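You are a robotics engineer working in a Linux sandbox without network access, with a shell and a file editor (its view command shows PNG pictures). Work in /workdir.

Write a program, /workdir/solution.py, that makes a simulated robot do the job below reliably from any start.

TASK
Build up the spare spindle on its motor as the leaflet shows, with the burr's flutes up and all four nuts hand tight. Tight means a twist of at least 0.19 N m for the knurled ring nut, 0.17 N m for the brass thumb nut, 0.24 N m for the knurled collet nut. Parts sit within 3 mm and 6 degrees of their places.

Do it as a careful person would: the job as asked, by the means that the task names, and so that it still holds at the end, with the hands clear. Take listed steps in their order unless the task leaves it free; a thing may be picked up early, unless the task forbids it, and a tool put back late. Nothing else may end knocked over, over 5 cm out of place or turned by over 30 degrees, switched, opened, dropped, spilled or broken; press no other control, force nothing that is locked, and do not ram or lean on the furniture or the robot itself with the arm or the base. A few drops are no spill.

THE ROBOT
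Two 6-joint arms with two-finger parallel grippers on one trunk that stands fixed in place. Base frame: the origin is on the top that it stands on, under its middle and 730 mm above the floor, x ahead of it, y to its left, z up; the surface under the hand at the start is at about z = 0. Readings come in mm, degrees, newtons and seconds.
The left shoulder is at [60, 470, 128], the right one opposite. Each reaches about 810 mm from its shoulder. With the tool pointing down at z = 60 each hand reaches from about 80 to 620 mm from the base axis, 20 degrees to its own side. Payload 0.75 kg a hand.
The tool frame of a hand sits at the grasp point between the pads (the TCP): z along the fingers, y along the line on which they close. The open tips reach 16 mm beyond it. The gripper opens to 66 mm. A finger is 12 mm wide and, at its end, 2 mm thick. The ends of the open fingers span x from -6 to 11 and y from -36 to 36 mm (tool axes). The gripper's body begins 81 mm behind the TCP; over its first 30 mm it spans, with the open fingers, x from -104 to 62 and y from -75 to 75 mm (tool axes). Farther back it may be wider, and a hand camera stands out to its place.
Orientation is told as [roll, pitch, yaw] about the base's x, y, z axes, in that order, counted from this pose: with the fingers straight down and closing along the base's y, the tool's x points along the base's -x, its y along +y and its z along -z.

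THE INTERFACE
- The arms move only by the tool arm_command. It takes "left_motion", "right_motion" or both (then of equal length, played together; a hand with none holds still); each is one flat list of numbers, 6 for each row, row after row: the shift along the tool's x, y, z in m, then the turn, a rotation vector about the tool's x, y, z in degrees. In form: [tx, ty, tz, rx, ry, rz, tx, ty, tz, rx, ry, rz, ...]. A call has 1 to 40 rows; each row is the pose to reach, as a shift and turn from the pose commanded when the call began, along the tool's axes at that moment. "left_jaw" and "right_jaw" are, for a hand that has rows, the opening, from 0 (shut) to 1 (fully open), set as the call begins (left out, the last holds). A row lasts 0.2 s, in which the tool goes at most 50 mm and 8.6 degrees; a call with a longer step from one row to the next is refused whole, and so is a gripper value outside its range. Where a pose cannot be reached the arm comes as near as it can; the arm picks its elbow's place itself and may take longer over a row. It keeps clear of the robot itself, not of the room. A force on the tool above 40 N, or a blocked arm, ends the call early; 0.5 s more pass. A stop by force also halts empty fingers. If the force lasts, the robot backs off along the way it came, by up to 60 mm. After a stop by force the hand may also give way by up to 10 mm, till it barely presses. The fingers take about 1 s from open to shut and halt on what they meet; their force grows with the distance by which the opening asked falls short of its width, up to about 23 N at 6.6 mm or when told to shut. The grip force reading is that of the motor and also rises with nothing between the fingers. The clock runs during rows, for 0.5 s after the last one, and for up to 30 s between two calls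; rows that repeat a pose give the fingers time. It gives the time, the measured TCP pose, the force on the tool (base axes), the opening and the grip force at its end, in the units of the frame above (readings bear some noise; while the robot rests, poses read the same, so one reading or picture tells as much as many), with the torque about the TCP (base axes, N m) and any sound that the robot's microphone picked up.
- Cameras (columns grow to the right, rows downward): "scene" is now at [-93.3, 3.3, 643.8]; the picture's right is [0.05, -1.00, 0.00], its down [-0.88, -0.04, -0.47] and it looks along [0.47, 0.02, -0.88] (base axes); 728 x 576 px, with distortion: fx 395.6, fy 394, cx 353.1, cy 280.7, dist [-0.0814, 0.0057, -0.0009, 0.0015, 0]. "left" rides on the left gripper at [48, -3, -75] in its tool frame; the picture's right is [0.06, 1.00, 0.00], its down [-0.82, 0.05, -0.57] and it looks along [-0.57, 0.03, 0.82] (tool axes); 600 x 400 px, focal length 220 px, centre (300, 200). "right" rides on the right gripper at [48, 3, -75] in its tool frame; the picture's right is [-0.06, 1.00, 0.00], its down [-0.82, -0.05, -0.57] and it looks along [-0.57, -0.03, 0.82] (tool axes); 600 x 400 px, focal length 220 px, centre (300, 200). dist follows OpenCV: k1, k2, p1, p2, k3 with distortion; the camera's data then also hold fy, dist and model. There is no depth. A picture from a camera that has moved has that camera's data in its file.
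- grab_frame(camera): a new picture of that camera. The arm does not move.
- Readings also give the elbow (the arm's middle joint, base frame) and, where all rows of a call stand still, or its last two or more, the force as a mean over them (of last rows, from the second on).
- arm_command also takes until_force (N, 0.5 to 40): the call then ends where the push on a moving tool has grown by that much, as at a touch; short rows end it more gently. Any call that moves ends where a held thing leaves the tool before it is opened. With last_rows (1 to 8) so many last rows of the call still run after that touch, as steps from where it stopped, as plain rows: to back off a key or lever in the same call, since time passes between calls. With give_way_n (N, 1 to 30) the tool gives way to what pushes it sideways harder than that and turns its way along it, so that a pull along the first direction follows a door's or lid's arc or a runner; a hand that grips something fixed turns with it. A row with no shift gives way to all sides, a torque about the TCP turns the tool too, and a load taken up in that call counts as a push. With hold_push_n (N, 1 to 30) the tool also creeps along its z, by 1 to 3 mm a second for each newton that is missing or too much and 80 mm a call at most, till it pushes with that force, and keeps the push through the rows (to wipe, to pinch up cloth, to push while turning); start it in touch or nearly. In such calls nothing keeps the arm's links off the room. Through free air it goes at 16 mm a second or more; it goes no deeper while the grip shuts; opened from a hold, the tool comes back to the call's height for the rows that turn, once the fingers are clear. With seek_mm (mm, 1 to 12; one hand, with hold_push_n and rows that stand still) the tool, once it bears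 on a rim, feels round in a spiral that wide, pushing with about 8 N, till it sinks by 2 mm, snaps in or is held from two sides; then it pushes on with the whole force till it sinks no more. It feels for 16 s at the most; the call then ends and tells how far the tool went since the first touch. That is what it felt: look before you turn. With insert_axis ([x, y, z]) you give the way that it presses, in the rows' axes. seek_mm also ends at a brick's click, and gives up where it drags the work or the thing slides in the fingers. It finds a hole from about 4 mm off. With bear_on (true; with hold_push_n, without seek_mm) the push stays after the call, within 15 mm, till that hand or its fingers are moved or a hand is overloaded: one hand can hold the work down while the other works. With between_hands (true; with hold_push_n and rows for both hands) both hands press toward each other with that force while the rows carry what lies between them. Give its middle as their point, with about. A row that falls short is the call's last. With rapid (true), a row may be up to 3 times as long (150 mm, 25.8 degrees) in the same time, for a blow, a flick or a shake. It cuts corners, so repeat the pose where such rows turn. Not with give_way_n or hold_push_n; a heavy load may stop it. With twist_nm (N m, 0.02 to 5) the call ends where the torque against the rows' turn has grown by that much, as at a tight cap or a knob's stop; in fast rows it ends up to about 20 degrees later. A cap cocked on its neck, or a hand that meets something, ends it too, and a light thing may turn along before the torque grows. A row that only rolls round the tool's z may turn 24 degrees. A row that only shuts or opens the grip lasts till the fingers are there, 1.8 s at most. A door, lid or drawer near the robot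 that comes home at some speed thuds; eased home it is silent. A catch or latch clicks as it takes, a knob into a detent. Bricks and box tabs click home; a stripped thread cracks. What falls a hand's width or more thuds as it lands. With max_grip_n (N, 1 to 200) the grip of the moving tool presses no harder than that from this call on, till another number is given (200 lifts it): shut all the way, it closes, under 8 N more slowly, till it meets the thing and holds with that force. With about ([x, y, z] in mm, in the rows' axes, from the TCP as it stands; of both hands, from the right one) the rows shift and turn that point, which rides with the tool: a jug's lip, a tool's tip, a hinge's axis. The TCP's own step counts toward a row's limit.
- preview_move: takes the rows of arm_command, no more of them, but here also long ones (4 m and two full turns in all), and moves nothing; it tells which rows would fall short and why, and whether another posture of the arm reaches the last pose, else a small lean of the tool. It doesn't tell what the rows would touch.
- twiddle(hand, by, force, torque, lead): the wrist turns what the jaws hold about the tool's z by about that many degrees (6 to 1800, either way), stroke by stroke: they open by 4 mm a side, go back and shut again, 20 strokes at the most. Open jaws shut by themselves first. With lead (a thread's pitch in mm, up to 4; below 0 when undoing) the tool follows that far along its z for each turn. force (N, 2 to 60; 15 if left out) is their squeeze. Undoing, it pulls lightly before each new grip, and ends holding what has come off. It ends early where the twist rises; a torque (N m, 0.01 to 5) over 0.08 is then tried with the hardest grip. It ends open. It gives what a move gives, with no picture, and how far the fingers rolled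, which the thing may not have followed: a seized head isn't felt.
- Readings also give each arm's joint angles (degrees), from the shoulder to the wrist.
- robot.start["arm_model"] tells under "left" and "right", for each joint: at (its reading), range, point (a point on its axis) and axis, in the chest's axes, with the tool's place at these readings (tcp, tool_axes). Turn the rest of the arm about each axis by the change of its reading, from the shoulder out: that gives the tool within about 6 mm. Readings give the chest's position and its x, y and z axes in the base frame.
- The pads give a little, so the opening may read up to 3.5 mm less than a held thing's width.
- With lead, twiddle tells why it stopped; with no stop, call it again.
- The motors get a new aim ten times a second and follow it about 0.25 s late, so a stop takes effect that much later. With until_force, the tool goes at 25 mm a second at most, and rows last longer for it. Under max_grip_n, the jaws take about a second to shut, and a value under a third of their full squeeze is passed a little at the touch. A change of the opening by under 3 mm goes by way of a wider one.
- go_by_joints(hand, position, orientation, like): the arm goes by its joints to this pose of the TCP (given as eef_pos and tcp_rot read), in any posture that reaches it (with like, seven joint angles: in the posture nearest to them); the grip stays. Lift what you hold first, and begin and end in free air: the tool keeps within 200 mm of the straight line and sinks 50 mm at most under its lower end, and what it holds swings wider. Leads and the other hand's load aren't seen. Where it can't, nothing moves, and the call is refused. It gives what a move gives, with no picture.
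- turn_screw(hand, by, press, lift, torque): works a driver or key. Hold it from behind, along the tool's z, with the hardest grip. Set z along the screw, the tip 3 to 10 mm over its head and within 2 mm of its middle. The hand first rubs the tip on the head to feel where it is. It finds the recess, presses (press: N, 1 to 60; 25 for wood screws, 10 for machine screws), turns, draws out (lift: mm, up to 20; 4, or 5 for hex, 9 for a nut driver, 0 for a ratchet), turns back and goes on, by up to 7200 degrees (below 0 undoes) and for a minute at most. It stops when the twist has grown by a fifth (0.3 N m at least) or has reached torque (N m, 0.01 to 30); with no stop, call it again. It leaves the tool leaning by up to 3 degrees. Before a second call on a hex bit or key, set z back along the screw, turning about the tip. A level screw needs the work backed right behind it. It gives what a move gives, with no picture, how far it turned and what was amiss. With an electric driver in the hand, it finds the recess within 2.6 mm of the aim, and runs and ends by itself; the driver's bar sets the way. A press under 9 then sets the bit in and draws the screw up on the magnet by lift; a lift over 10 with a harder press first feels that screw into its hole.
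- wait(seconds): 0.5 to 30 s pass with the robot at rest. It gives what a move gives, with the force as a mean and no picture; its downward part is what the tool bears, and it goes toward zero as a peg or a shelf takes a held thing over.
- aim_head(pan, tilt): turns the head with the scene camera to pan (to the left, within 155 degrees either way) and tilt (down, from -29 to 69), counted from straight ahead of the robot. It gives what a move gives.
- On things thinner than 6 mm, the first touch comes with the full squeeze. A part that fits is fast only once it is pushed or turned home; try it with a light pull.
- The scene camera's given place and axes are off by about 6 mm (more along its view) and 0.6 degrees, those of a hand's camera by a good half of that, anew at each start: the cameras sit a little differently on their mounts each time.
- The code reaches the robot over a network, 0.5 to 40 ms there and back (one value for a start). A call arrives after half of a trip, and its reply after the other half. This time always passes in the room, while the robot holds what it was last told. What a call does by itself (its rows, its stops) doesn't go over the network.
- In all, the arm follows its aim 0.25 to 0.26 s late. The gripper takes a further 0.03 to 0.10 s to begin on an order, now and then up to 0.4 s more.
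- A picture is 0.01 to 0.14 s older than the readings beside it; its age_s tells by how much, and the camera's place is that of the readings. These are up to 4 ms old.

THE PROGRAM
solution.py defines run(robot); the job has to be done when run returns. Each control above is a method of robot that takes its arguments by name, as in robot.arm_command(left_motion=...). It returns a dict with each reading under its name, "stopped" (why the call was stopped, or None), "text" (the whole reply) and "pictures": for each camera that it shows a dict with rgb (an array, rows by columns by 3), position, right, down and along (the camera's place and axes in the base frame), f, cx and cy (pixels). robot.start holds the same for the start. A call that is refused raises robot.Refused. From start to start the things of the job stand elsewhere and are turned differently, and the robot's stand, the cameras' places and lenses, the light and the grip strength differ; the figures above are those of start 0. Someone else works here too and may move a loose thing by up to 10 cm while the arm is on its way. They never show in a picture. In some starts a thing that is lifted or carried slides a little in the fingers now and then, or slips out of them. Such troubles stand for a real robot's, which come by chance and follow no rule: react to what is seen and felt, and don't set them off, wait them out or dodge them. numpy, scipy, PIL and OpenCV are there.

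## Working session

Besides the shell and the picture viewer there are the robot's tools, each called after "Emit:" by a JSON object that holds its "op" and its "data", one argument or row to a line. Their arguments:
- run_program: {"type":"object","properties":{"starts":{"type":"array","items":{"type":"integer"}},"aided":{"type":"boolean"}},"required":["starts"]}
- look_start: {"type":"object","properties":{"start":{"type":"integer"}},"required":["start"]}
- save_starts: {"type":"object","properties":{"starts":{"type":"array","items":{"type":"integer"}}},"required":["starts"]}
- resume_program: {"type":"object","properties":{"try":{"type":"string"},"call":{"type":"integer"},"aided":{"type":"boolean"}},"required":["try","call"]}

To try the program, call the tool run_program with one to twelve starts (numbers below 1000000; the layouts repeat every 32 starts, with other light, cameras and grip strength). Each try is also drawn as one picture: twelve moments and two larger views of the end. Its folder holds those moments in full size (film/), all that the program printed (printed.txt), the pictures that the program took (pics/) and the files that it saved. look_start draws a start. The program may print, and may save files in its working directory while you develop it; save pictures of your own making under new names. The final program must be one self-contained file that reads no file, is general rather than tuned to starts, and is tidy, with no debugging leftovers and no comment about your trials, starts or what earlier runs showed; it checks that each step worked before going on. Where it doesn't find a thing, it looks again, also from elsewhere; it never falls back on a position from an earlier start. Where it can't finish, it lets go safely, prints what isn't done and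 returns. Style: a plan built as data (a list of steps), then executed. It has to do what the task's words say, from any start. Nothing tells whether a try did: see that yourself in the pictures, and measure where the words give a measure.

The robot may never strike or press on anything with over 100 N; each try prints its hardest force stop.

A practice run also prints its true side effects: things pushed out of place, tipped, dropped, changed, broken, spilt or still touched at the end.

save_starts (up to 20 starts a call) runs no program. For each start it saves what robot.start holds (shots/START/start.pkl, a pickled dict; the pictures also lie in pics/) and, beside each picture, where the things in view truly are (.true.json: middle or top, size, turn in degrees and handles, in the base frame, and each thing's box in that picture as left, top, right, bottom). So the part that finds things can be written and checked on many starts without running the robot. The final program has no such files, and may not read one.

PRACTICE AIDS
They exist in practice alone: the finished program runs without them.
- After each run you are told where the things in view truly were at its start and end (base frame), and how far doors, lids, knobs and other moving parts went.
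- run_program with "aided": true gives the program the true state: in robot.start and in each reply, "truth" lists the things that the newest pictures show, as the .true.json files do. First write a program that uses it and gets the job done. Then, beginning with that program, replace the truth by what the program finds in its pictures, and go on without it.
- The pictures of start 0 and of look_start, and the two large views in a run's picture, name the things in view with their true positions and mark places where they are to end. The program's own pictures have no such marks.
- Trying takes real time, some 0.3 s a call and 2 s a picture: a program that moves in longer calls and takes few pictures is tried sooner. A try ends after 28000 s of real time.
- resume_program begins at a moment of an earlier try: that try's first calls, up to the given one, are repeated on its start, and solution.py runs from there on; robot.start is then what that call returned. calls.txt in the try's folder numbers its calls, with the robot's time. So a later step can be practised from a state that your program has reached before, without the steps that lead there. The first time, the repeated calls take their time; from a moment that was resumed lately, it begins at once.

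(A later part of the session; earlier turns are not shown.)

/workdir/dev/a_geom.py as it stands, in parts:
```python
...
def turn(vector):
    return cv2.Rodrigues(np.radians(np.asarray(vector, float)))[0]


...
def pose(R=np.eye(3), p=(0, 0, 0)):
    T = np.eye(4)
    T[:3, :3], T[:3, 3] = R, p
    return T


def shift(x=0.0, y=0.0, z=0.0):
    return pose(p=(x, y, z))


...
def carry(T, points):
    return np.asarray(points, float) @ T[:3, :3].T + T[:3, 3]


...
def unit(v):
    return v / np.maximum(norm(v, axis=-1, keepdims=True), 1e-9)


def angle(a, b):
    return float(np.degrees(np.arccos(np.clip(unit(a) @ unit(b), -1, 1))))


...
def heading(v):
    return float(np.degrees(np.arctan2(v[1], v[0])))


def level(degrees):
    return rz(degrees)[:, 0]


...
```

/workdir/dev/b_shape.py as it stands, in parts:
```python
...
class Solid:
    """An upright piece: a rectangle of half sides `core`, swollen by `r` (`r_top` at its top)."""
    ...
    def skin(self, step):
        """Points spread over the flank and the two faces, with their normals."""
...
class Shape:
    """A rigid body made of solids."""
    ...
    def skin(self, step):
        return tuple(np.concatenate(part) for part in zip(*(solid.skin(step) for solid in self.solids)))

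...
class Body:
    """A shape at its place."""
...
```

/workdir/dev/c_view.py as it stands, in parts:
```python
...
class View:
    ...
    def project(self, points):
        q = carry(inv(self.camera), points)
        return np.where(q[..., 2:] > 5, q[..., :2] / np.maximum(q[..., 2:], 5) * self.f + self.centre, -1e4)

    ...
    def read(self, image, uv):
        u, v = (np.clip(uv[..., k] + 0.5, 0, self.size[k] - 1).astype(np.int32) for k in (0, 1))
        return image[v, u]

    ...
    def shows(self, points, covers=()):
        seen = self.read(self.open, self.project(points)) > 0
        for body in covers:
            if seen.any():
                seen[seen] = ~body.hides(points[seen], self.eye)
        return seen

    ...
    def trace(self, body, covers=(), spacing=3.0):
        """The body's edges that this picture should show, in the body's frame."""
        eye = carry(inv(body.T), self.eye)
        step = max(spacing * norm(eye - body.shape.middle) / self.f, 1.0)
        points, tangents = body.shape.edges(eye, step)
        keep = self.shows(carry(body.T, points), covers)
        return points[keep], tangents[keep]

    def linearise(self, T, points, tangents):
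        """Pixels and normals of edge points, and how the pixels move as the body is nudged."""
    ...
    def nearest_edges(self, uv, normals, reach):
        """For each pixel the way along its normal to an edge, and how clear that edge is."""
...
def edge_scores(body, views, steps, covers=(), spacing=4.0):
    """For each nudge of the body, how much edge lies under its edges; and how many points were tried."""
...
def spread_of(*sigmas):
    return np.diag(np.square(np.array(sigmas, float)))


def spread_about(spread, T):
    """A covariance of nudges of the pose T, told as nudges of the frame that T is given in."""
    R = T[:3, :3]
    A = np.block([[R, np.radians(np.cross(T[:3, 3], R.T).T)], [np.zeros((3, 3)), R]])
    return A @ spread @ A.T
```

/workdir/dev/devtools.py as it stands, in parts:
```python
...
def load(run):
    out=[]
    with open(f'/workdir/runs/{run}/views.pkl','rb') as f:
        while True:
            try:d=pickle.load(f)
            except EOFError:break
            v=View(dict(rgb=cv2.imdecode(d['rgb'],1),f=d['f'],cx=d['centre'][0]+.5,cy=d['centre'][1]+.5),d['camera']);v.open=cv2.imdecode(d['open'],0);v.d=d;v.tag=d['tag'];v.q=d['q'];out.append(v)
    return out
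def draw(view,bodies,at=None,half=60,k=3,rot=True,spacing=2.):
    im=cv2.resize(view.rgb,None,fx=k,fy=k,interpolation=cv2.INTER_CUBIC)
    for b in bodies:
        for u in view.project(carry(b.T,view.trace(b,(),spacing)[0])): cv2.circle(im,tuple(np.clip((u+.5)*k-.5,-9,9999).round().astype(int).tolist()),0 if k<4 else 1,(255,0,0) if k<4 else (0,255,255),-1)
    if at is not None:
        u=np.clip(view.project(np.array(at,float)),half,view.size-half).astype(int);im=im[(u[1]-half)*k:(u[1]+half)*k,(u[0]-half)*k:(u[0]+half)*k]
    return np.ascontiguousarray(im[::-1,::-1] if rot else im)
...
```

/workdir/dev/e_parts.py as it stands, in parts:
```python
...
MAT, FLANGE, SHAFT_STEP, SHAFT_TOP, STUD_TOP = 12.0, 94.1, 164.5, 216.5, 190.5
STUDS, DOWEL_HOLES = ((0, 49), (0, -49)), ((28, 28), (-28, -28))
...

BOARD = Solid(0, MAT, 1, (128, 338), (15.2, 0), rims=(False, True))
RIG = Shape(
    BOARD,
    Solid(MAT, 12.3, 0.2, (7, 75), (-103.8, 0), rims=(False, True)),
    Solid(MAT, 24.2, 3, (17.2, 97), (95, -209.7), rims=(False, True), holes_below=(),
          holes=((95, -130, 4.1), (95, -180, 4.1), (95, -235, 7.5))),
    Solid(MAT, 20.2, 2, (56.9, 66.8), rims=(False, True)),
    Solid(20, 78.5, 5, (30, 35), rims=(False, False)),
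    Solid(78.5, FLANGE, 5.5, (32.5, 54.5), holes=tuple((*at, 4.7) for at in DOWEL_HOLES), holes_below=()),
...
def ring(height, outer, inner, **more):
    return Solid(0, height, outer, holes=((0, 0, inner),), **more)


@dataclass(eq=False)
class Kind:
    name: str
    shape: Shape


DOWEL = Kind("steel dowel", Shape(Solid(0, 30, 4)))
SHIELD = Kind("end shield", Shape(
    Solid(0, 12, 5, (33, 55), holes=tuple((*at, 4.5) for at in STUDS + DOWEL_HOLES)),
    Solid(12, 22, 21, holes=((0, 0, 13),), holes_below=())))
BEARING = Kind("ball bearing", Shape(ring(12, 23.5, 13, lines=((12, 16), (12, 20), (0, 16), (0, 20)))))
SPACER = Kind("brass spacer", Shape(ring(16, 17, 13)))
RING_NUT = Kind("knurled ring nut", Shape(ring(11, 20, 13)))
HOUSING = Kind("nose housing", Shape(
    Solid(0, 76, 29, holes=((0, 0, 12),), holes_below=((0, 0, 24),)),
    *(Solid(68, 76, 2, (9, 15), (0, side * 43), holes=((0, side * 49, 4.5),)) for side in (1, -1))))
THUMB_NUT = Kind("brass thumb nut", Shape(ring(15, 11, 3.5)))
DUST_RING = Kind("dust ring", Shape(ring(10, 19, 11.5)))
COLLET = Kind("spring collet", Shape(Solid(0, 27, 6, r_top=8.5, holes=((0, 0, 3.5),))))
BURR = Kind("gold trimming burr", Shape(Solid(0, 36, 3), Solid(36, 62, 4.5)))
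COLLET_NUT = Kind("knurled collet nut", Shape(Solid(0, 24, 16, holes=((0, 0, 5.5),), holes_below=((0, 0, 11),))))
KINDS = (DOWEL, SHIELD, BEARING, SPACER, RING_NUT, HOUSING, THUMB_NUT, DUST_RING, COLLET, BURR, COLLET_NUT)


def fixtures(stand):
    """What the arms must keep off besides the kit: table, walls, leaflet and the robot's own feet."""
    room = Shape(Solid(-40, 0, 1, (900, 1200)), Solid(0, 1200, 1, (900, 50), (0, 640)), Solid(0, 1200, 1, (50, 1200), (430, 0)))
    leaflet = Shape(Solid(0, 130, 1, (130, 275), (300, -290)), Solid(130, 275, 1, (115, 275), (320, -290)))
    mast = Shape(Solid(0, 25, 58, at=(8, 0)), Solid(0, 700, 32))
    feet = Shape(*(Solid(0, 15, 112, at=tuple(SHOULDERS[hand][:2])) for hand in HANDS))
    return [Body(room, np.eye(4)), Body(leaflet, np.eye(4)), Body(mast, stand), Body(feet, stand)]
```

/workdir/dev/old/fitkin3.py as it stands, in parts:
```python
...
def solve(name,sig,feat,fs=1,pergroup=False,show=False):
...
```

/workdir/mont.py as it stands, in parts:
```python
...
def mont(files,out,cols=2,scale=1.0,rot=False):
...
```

View /tmp/m.png

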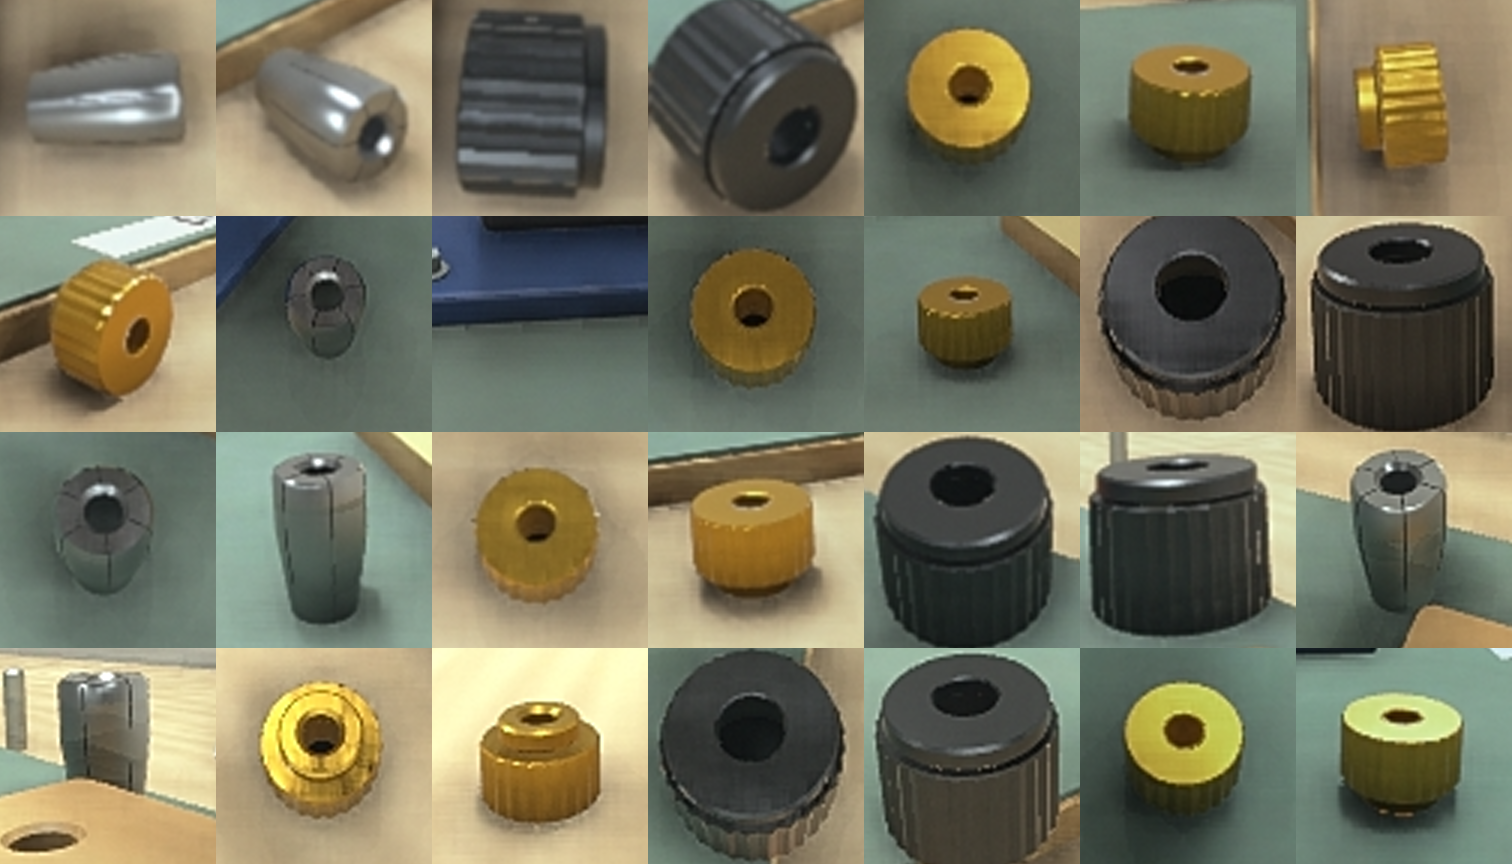

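```bash
cd /workdir/dev; python3 - <<'E'
s=open('e_parts.py').read()
a=s.index("@dataclass(eq=False)\nclass Kind");b=s.index("def fixtures")
s=s[:a]+'''@dataclass(eq=False)
class Kind:
    """A sort of part. Its frame is at the middle of its foot, with z along its axis."""
    name: str
    count: int
    colour: str
    shape: Shape
    either_way: bool = False      # it is the same upside down
    round: bool = True            # else it is the same after half a turn


DOWEL = Kind("steel dowel", 2, "steel", Shape(Solid(0, 30, 4)), either_way=True)
SHIELD = Kind("end shield", 1, "black", Shape(
    Solid(0, 12, 5, (33, 55), holes=tuple((*at, 4.5) for at in STUDS + DOWEL_HOLES), holes_below=()),
    Solid(12, 22, 21, holes=((0, 0, 13),), holes_below=())), round=False)
BEARING = Kind("ball bearing", 2, "red", Shape(ring(12, 23.5, 13, lines=((12, 16), (12, 20), (0, 16), (0, 20)))),
               either_way=True)
SPACER = Kind("brass spacer", 1, "brass", Shape(ring(16, 17, 13)), either_way=True)
RING_NUT = Kind("knurled ring nut", 1, "blue", Shape(ring(11, 20, 13)), either_way=True)
HOUSING = Kind("nose housing", 1, "steel", Shape(
    Solid(0, 76, 29, holes=((0, 0, 12),), holes_below=((0, 0, 24),)),
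    *(Solid(68, 76, 2, (9, 15), (0, side * 43), holes=((0, side * 49, 4.5),)) for side in (1, -1))), round=False)
THUMB_NUT = Kind("brass thumb nut", 2, "brass", Shape(
    Solid(0, 4, 7, holes_below=((0, 0, 3.5),), rims=(True, True)), Solid(4, 15, 11, holes=((0, 0, 3.5),), holes_below=())))
DUST_RING = Kind("dust ring", 1, "orange", Shape(ring(10, 19, 11.5)), either_way=True)
COLLET = Kind("spring collet", 1, "steel", Shape(
    Solid(0, 19, 6, r_top=8.5, holes_below=((0, 0, 3.5),), rims=(True, False)),
    Solid(19, 27, 8.5, holes=((0, 0, 3.5),), holes_below=(), rims=(False, True))))
BURR = Kind("gold trimming burr", 1, "purple", Shape(Solid(0, 36, 3), Solid(36, 41, 4.5), Solid(41, 62, 3.8, rims=(False, False))))
COLLET_NUT = Kind("knurled collet nut", 1, "black", Shape(
    Solid(0, 20, 16, holes_below=((0, 0, 11),)), Solid(20, 24, 15, holes=((0, 0, 5.5),), holes_below=(), rims=(False, True))))
KINDS = (SHIELD, HOUSING, BEARING, RING_NUT, DUST_RING, BURR, SPACER, THUMB_NUT, COLLET_NUT, COLLET, DOWEL)


class Part(Body):
    """A part of the kit, where it is thought to be."""

    def __init__(self, kind, T, score=0.0, share=0.0):
        super().__init__(kind.shape, T)
        self.kind, self.score, self.share = kind, score, share
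        self.fitted = False

    @property
    def tilt(self):
        tilt = angle(self.T[:3, 2], UP)
        return min(tilt, 180 - tilt) if self.kind.either_way else tilt


def ground(xy):
    """The height of what a loose part would rest on."""
    heights = np.zeros(len(xy))
    for solid in (BOARD, RACK, PLATE):
        heights[(np.abs(xy - solid.at) < np.add(solid.core, solid.r)).all(1)] = solid.z1
    return heights


def rested(shape, R, xy):
    """The pose of a shape turned by R and let down with its middle over xy."""
    T = pose(R, np.r_[xy, 0] - R @ shape.middle)
    points = carry(T, shape.skin(4)[0])
    return shift(z=(ground(points[:, :2]) - points[:, 2]).max()) @ T


'''+s[b:]
a=s.index("BOARD = ");b=s.index("    Solid(20, 78.5")
s=s[:a]+'''BOARD = Solid(0, MAT, 1, (128, 338), (15.2, 0), rims=(False, True))
RACK = Solid(MAT, 24.2, 3, (17.2, 97), (95, -209.7), rims=(False, True), holes_below=(),
             holes=((95, -130, 4.1), (95, -180, 4.1), (95, -235, 7.5)))
PLATE = Solid(MAT, 20.2, 2, (56.9, 66.8), rims=(False, True))
RIG = Shape(
    BOARD, RACK, PLATE,
    Solid(MAT, 12.3, 0.2, (7, 75), (-103.8, 0), rims=(False, True)),
'''+s[b:]
open('e_parts.py','w').write(s)
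E
cat >> g_find.py <<'E'


def downhill(xy, radius):
    """The way down if there is a step in the ground within the radius, else None."""
    ways = np.array([level(a)[:2] for a in range(0, 360, 15)])
    heights = ground(xy + ways * radius)
    return heading((heights.mean() - heights) @ ways) if np.ptp(heights) else None


def tipped(azimuth, tilt):
    return turn(level(azimuth + 90) * tilt)


def stances(kind, xy):
    """The ways a part may rest here, each as (rotation, whether it rests flat)."""
    slope = downhill(xy, kind.shape.radius + 5)
    ends = (0,) if kind.either_way or kind in (SHIELD, BURR) else (0, 180)
    spins = [rz(a) for a in ((0,) if kind.round else range(0, 180, 10))]
    found = [(ry(end) @ spin, True) for end in ends for spin in spins]
    azimuths = np.arange(0, 180 if kind.either_way else 360, 15)
    if kind is HOUSING:
        found += [(tipped(a, 90) @ rz(a + roll), False) for a in azimuths for roll in (-17, 0, 17)]
    elif kind is not SHIELD:
        found += [(tipped(a, 90), kind not in (COLLET, THUMB_NUT, BURR)) for a in azimuths]
    if slope is not None:
        tilts = {SHIELD: (8,), HOUSING: (15,)}.get(kind, (15, 30, 48, 68))
        found += [(tipped(slope + swerve, tilt) @ ry(end) @ spin, False) for tilt in tilts for end in ends
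                  for spin in spins for swerve in ((0, -30, 30) if kind.round else (0,))]
    return found


def resting_spread(part, flat, shift_=4.0, turn_=10.0):
    """How far a part may be from where it is thought to rest; one that rests flat keeps its height and tilt."""
    spread = spread_of(shift_, shift_, 0.25, 0.4, 0.4, turn_) if flat else spread_of(*[shift_] * 3, *[turn_] * 3)
    return spread_about(spread, inv(part.T) @ pose(p=part.middle))


def evidence(part, views, covers, steps=np.zeros((1, 6))):
    """How much the pictures speak for a part, at each of some nudges."""
    scores, count = edge_scores(part, views, steps, covers, 3.0)
    return scores - 0.2 * count


def locate(kind, views, xy, radius, covers, tries=3):
    """The likeliest pose of a part of this kind near xy."""
    span = np.arange(-radius, radius + 0.1, max(1.5, radius / 8))
    grid = np.array([(x, y, z) for x in span for y in span for z in (0, -4, 4)])
    rough = []
    for R, flat in stances(kind, xy):
        part = Part(kind, rested(kind.shape, R, xy))
        ways = grid[::3] if flat else grid
        if flat:
            ways = np.c_[ways[:, :2], ground(xy + ways[:, :2]) - carry(part.T, kind.shape.skin(4)[0])[:, 2].min()]
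        scores = evidence(part, views, covers, np.c_[ways @ R, np.zeros_like(ways)])
        rough.append((scores.max(), shift(*ways[scores.argmax()]) @ part.T, flat))
    rough.sort(key=lambda entry: -entry[0])
    best = None
    for _, T, flat in rough[:tries] + [entry for entry in rough[tries:] if entry[2]][:1]:
        part = Part(kind, T)
        found = fit(part, views, resting_spread(part, flat), covers, (3, 3, 2, 2, 1.5))
        part.T, part.share, part.flat = found.T, found.share, flat
        part.score = evidence(part, views, covers)[0] * (1.08 if flat else 1.0)
        if best is None or part.score > best.score:
            best = part
    return best
E
cat > shapefit.py <<'E'
import os,sys;sys.path.insert(0,'/workdir/dev');os.chdir('/tmp')
from devtools import *
from g_find import *
rig=Body(RIG,np.eye(4))
def instances(kind,runs):
    out=[]
    for run in runs:
        V=VS[run];tr,m,stand=pickle.load(open(f'/workdir/runs/{run}/truth.pkl','rb'))
        for t in tr.values():
            if t['name']!=kind.name:continue
            p=np.array(t['centre'])-m;vs=[v for v in V if v.tag==kind.name and norm(v.project(p)-(300,140))<30]
            if len(vs)<2:continue
            vs+=sorted([v for v in V if v.tag not in(kind.name,'scene') and v.shows(p[None]+(0,0,15),[rig])[0] and norm(v.eye-p)<260],key=lambda v:norm(v.eye-p))[:2]
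            part=locate(kind,vs,p[:2],4.5,[rig]);print('  ',run[-2:],t['tilt'],round(part.tilt),part.flat,(part.middle-p).round(1),round(part.share,2),round(part.score),len(vs))
            if part.share>.35:out.append((part,vs))
    return out
def refine(kind,I):
    rows=[];G={}
    for i,(part,vs) in enumerate(I):
        for v in vs:
            P,Tn=v.trace(part,[rig],1.5)
            if not len(P):continue
            uv,n,mv=v.linearise(part.T,P,Tn);way,w=v.nearest_edges(uv,n,2.5);J=(mv*n[:,:,None]).sum(1)
            for p,t,j,a,b in zip(P,Tn,J,way,w):
                out=np.cross(t,UP) if abs(t[2])<.5 else np.r_[unit(p[:2]),0];lab=None
                for k,s in enumerate(kind.shape.solids):
                    if not s.z0-1e-6<=p[2]<=s.z1+1e-6:continue
                    for x,y,r in s.holes+s.holes_below+tuple((0,0,r) for z,r in s.lines):
                        if abs(norm(p[:2]-(x,y))-r)<.01:lab=(k,'hole',abs(x),abs(y),r,round(p[2],1))
                    rr=s.r+(s.r_top-s.r)*(p[2]-s.z0)/(s.z1-s.z0)
                    if lab is None and abs(norm(np.maximum(abs(p[:2]-s.at)-s.core,0))-rr)<.01:lab=(k if not any(s.at) else 1,'rim' if abs(t[2])<.5 else 'flank',*(np.round(abs(out[:2])).tolist() if any(s.core) else ()),s.r,round(p[2],1) if abs(t[2])<.5 else int(2*(p[2]-s.z0)/(s.z1-s.z0)))
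                    if lab:break
                rows.append((i,G.setdefault(lab,len(G)),j,j[:3]@out,j[2],a,b))
    K=6*len(I)+2*len(G);A=np.zeros((len(rows),K));y=np.array([r[5] for r in rows]);w0=np.array([r[6] for r in rows])
    for k,(i,g,j,dr,dz,_,_) in enumerate(rows):A[k,6*i:6*i+6]=j;A[k,6*len(I)+2*g:6*len(I)+2*g+2]=dr,dz
    Pr=np.eye(K)/1.5**2
    for i,(part,_) in enumerate(I):Pr[6*i:6*i+6,6*i:6*i+6]=np.linalg.inv(resting_spread(part,part.flat))*(30 if part.flat else 1)
    x=np.zeros(K)
    for sc in(3,2,1.5,1,1,.7,.7):w=w0/(1+((y-A@x)/sc)**2)**2;x=np.linalg.solve(A.T@(A*w[:,None])+Pr,A.T@(w*y))
    for lab,g in sorted(G.items(),key=str):
        m=np.array([r[1]==g for r in rows])
        if m.sum()>15:print('     ',tuple(float(a) if not isinstance(a,str) else a for a in lab or()),'dr,dz',x[6*len(I)+2*g:][:2].round(2),m.sum(),round(np.mean((w0*(abs(y-A@x)<.7))[m]),2))
RUNS=('008_start41','008_start36','008_start32','008_start34');VS={r:load(r) for r in RUNS}
out=[]
for kind in KINDS:
    if len(sys.argv)>1 and not any(a in kind.name for a in sys.argv[1:]):continue
    print(kind.name);I=instances(kind,RUNS);refine(kind,I)
    for part,vs in I[:2]:out+=[draw(v,[part],part.middle,36 if kind.shape.radius<35 and kind is not BURR else 72,4 if kind.shape.radius<35 and kind is not BURR else 2) for v in vs[:2]]
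    for V in VS.values():
        for v in V:v.__dict__.pop('grain',None)
mont(out,'/tmp/m.png',4 if len(out)<17 else 6)
E
time python3 shapefit.py shield housing bearing "ring nut" | cut -c1-110
```

```text
end shield
   41 7 8 False [-0.3  0.3 -2.9] 0.49 482 4
   36 6 6 False [-0.5 -1.2 -2. ] 0.46 316 3
   32 0 0 True [ 0.5 -0.5 -0.3] 0.45 363 3
   34 0 0 True [-1.4 -0.7  0.2] 0.4 266 3
      (0.0, 'flank', 0.0, 1.0, 5.0, 0.0) dr,dz [-0.32  0.  ] 28 0.64
      (0.0, 'flank', 0.0, 1.0, 5.0, 1.0) dr,dz [-0.25 -0.  ] 34 0.56
      (0.0, 'flank', 1.0, 1.0, 5.0, 0.0) dr,dz [-0.17  0.  ] 55 0.7
      (0.0, 'flank', 1.0, 1.0, 5.0, 1.0) dr,dz [-0.09  0.  ] 64 0.62
      (0.0, 'hole', 0.0, 49.0, 4.5, 12.0) dr,dz [-0.16 -1.27] 646 0.55
      (0.0, 'hole', 28.0, 28.0, 4.5, 12.0) dr,dz [ 0.51 -1.49] 645 0.55
      (0.0, 'rim', 0.0, 1.0, 5.0, 0.0) dr,dz [-0.33 -0.31] 335 0.69
      (0.0, 'rim', 0.0, 1.0, 5.0, 12.0) dr,dz [-0.15 -1.43] 1101 0.77
      (0.0, 'rim', 1.0, 0.0, 5.0, 0.0) dr,dz [-0.13  0.48] 539 0.6
      (0.0, 'rim', 1.0, 0.0, 5.0, 12.0) dr,dz [ 0.05 -1.74] 1790 0.73
      (0.0, 'rim', 1.0, 1.0, 5.0, 12.0) dr,dz [-0.06 -1.7 ] 67 0.7
      (1.0, 'flank', 21.0, 0.0) dr,dz [ 1.32 -0.  ] 80 0.29
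      (1.0, 'flank', 21.0, 1.0) dr,dz [ 1.37 -0.  ] 82 0.34
      (1.0, 'hole', 0.0, 0.0, 13.0, 22.0) dr,dz [0.5  0.05] 1022 0.72
      (1.0, 'rim', 21.0, 12.0) dr,dz [ 0.14 -1.22] 491 0.32
      (1.0, 'rim', 21.0, 22.0) dr,dz [1.74 0.03] 1108 0.4
nose housing
   41 0 0 True [0.2 0.5 0.1] 0.54 265 3
   36 90 91 False [-0.7 -1.1  0.6] 0.32 74 3
   32 0 0 True [0.  0.1 0.2] 0.68 348 4
   34 0 0 True [ 0.1 -0.2  0.1] 0.72 334 3
      (0.0, 'flank', 29.0, 0.0) dr,dz [-0.04  0.  ] 440 0.68
      (0.0, 'flank', 29.0, 1.0) dr,dz [-0.07 -0.  ] 345 0.64
      (0.0, 'hole', 0.0, 0.0, 12.0, 76.0) dr,dz [-0.21  0.18] 752 0.81
      (0.0, 'hole', 0.0, 0.0, 24.0, 0.0) dr,dz [0.39 0.88] 405 0.38
      (0.0, 'rim', 29.0, 0.0) dr,dz [0.13 0.5 ] 458 0.76
      (0.0, 'rim', 29.0, 76.0) dr,dz [-0.17 -0.15] 1217 0.64
      (1.0, 'flank', 0.0, 1.0, 2.0, 0.0) dr,dz [-0.38  0.  ] 43 0.82
      (1.0, 'flank', 0.0, 1.0, 2.0, 1.0) dr,dz [-0.46  0.  ] 50 0.73
      (1.0, 'hole', 0.0, 49.0, 4.5, 68.0) dr,dz [-0.72  0.16] 67 0.58
      (1.0, 'hole', 0.0, 49.0, 4.5, 76.0) dr,dz [0.51 0.25] 248 0.77
      (1.0, 'rim', 0.0, 1.0, 2.0, 68.0) dr,dz [-0.02 -1.32] 56 0.81
      (1.0, 'rim', 0.0, 1.0, 2.0, 76.0) dr,dz [-0.13 -0.06] 512 0.42
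      (1.0, 'rim', 1.0, 0.0, 2.0, 68.0) dr,dz [-0.28 -1.56] 345 0.77
      (1.0, 'rim', 1.0, 0.0, 2.0, 76.0) dr,dz [-0.04  0.08] 805 0.93
      (2.0, 'hole', 0.0, 49.0, 4.5, 68.0) dr,dz [-0.7  -0.09] 64 0.67
      (2.0, 'hole', 0.0, 49.0, 4.5, 76.0) dr,dz [0.42 0.27] 266 0.85
ball bearing
   41 0 0 True [-0.2  1.1 -0.4] 0.61 530 2
   36 0 0 True [ 0.1  0.  -0.1] 0.62 721 4
   32 0 0 True [ 0.2  0.2 -0.3] 0.64 741 4
      (0.0, 'flank', 23.5, 0.0) dr,dz [-0.39  0.  ] 100 0.48
      (0.0, 'flank', 23.5, 1.0) dr,dz [-0.39 -0.  ] 104 0.51
      (0.0, 'hole', 0.0, 0.0, 13.0, 0.0) dr,dz [-0.12  1.17] 204 0.64
      (0.0, 'hole', 0.0, 0.0, 13.0, 12.0) dr,dz [-0.28 -0.08] 1008 0.45
      (0.0, 'hole', 0.0, 0.0, 16.0, 12.0) dr,dz [-0.19 -0.12] 1242 0.73
      (0.0, 'hole', 0.0, 0.0, 20.0, 12.0) dr,dz [-0.13  0.33] 1544 0.8
      (0.0, 'rim', 23.5, 0.0) dr,dz [-0.15  0.87] 317 0.58
      (0.0, 'rim', 23.5, 12.0) dr,dz [-0.18  0.01] 1271 0.72
knurled ring nut
   41 0 0 True [ 0.2  0.4 -0.7] 0.46 447 4
   36 0 0 True [-0.5 -1.2 -0.6] 0.45 334 3
   32 0 0 True [ 0.2 -0.1 -0.8] 0.51 362 4
   34 0 0 True [ 0.   0.  -0.8] 0.54 427 4
      (0.0, 'flank', 20.0, 0.0) dr,dz [-0.14 -0.  ] 134 0.78
      (0.0, 'flank', 20.0, 1.0) dr,dz [-0.12 -0.  ] 160 0.79
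      (0.0, 'hole', 0.0, 0.0, 13.0, 0.0) dr,dz [0.03 1.21] 412 0.64
      (0.0, 'hole', 0.0, 0.0, 13.0, 11.0) dr,dz [-0.32 -0.37] 1612 0.61
      (0.0, 'rim', 20.0, 0.0) dr,dz [-0.4   0.76] 421 0.67
      (0.0, 'rim', 20.0, 11.0) dr,dz [-0.39  0.27] 1697 0.72
real	0m52.149s
user	1m27.549s
sys	0m1.225s
```

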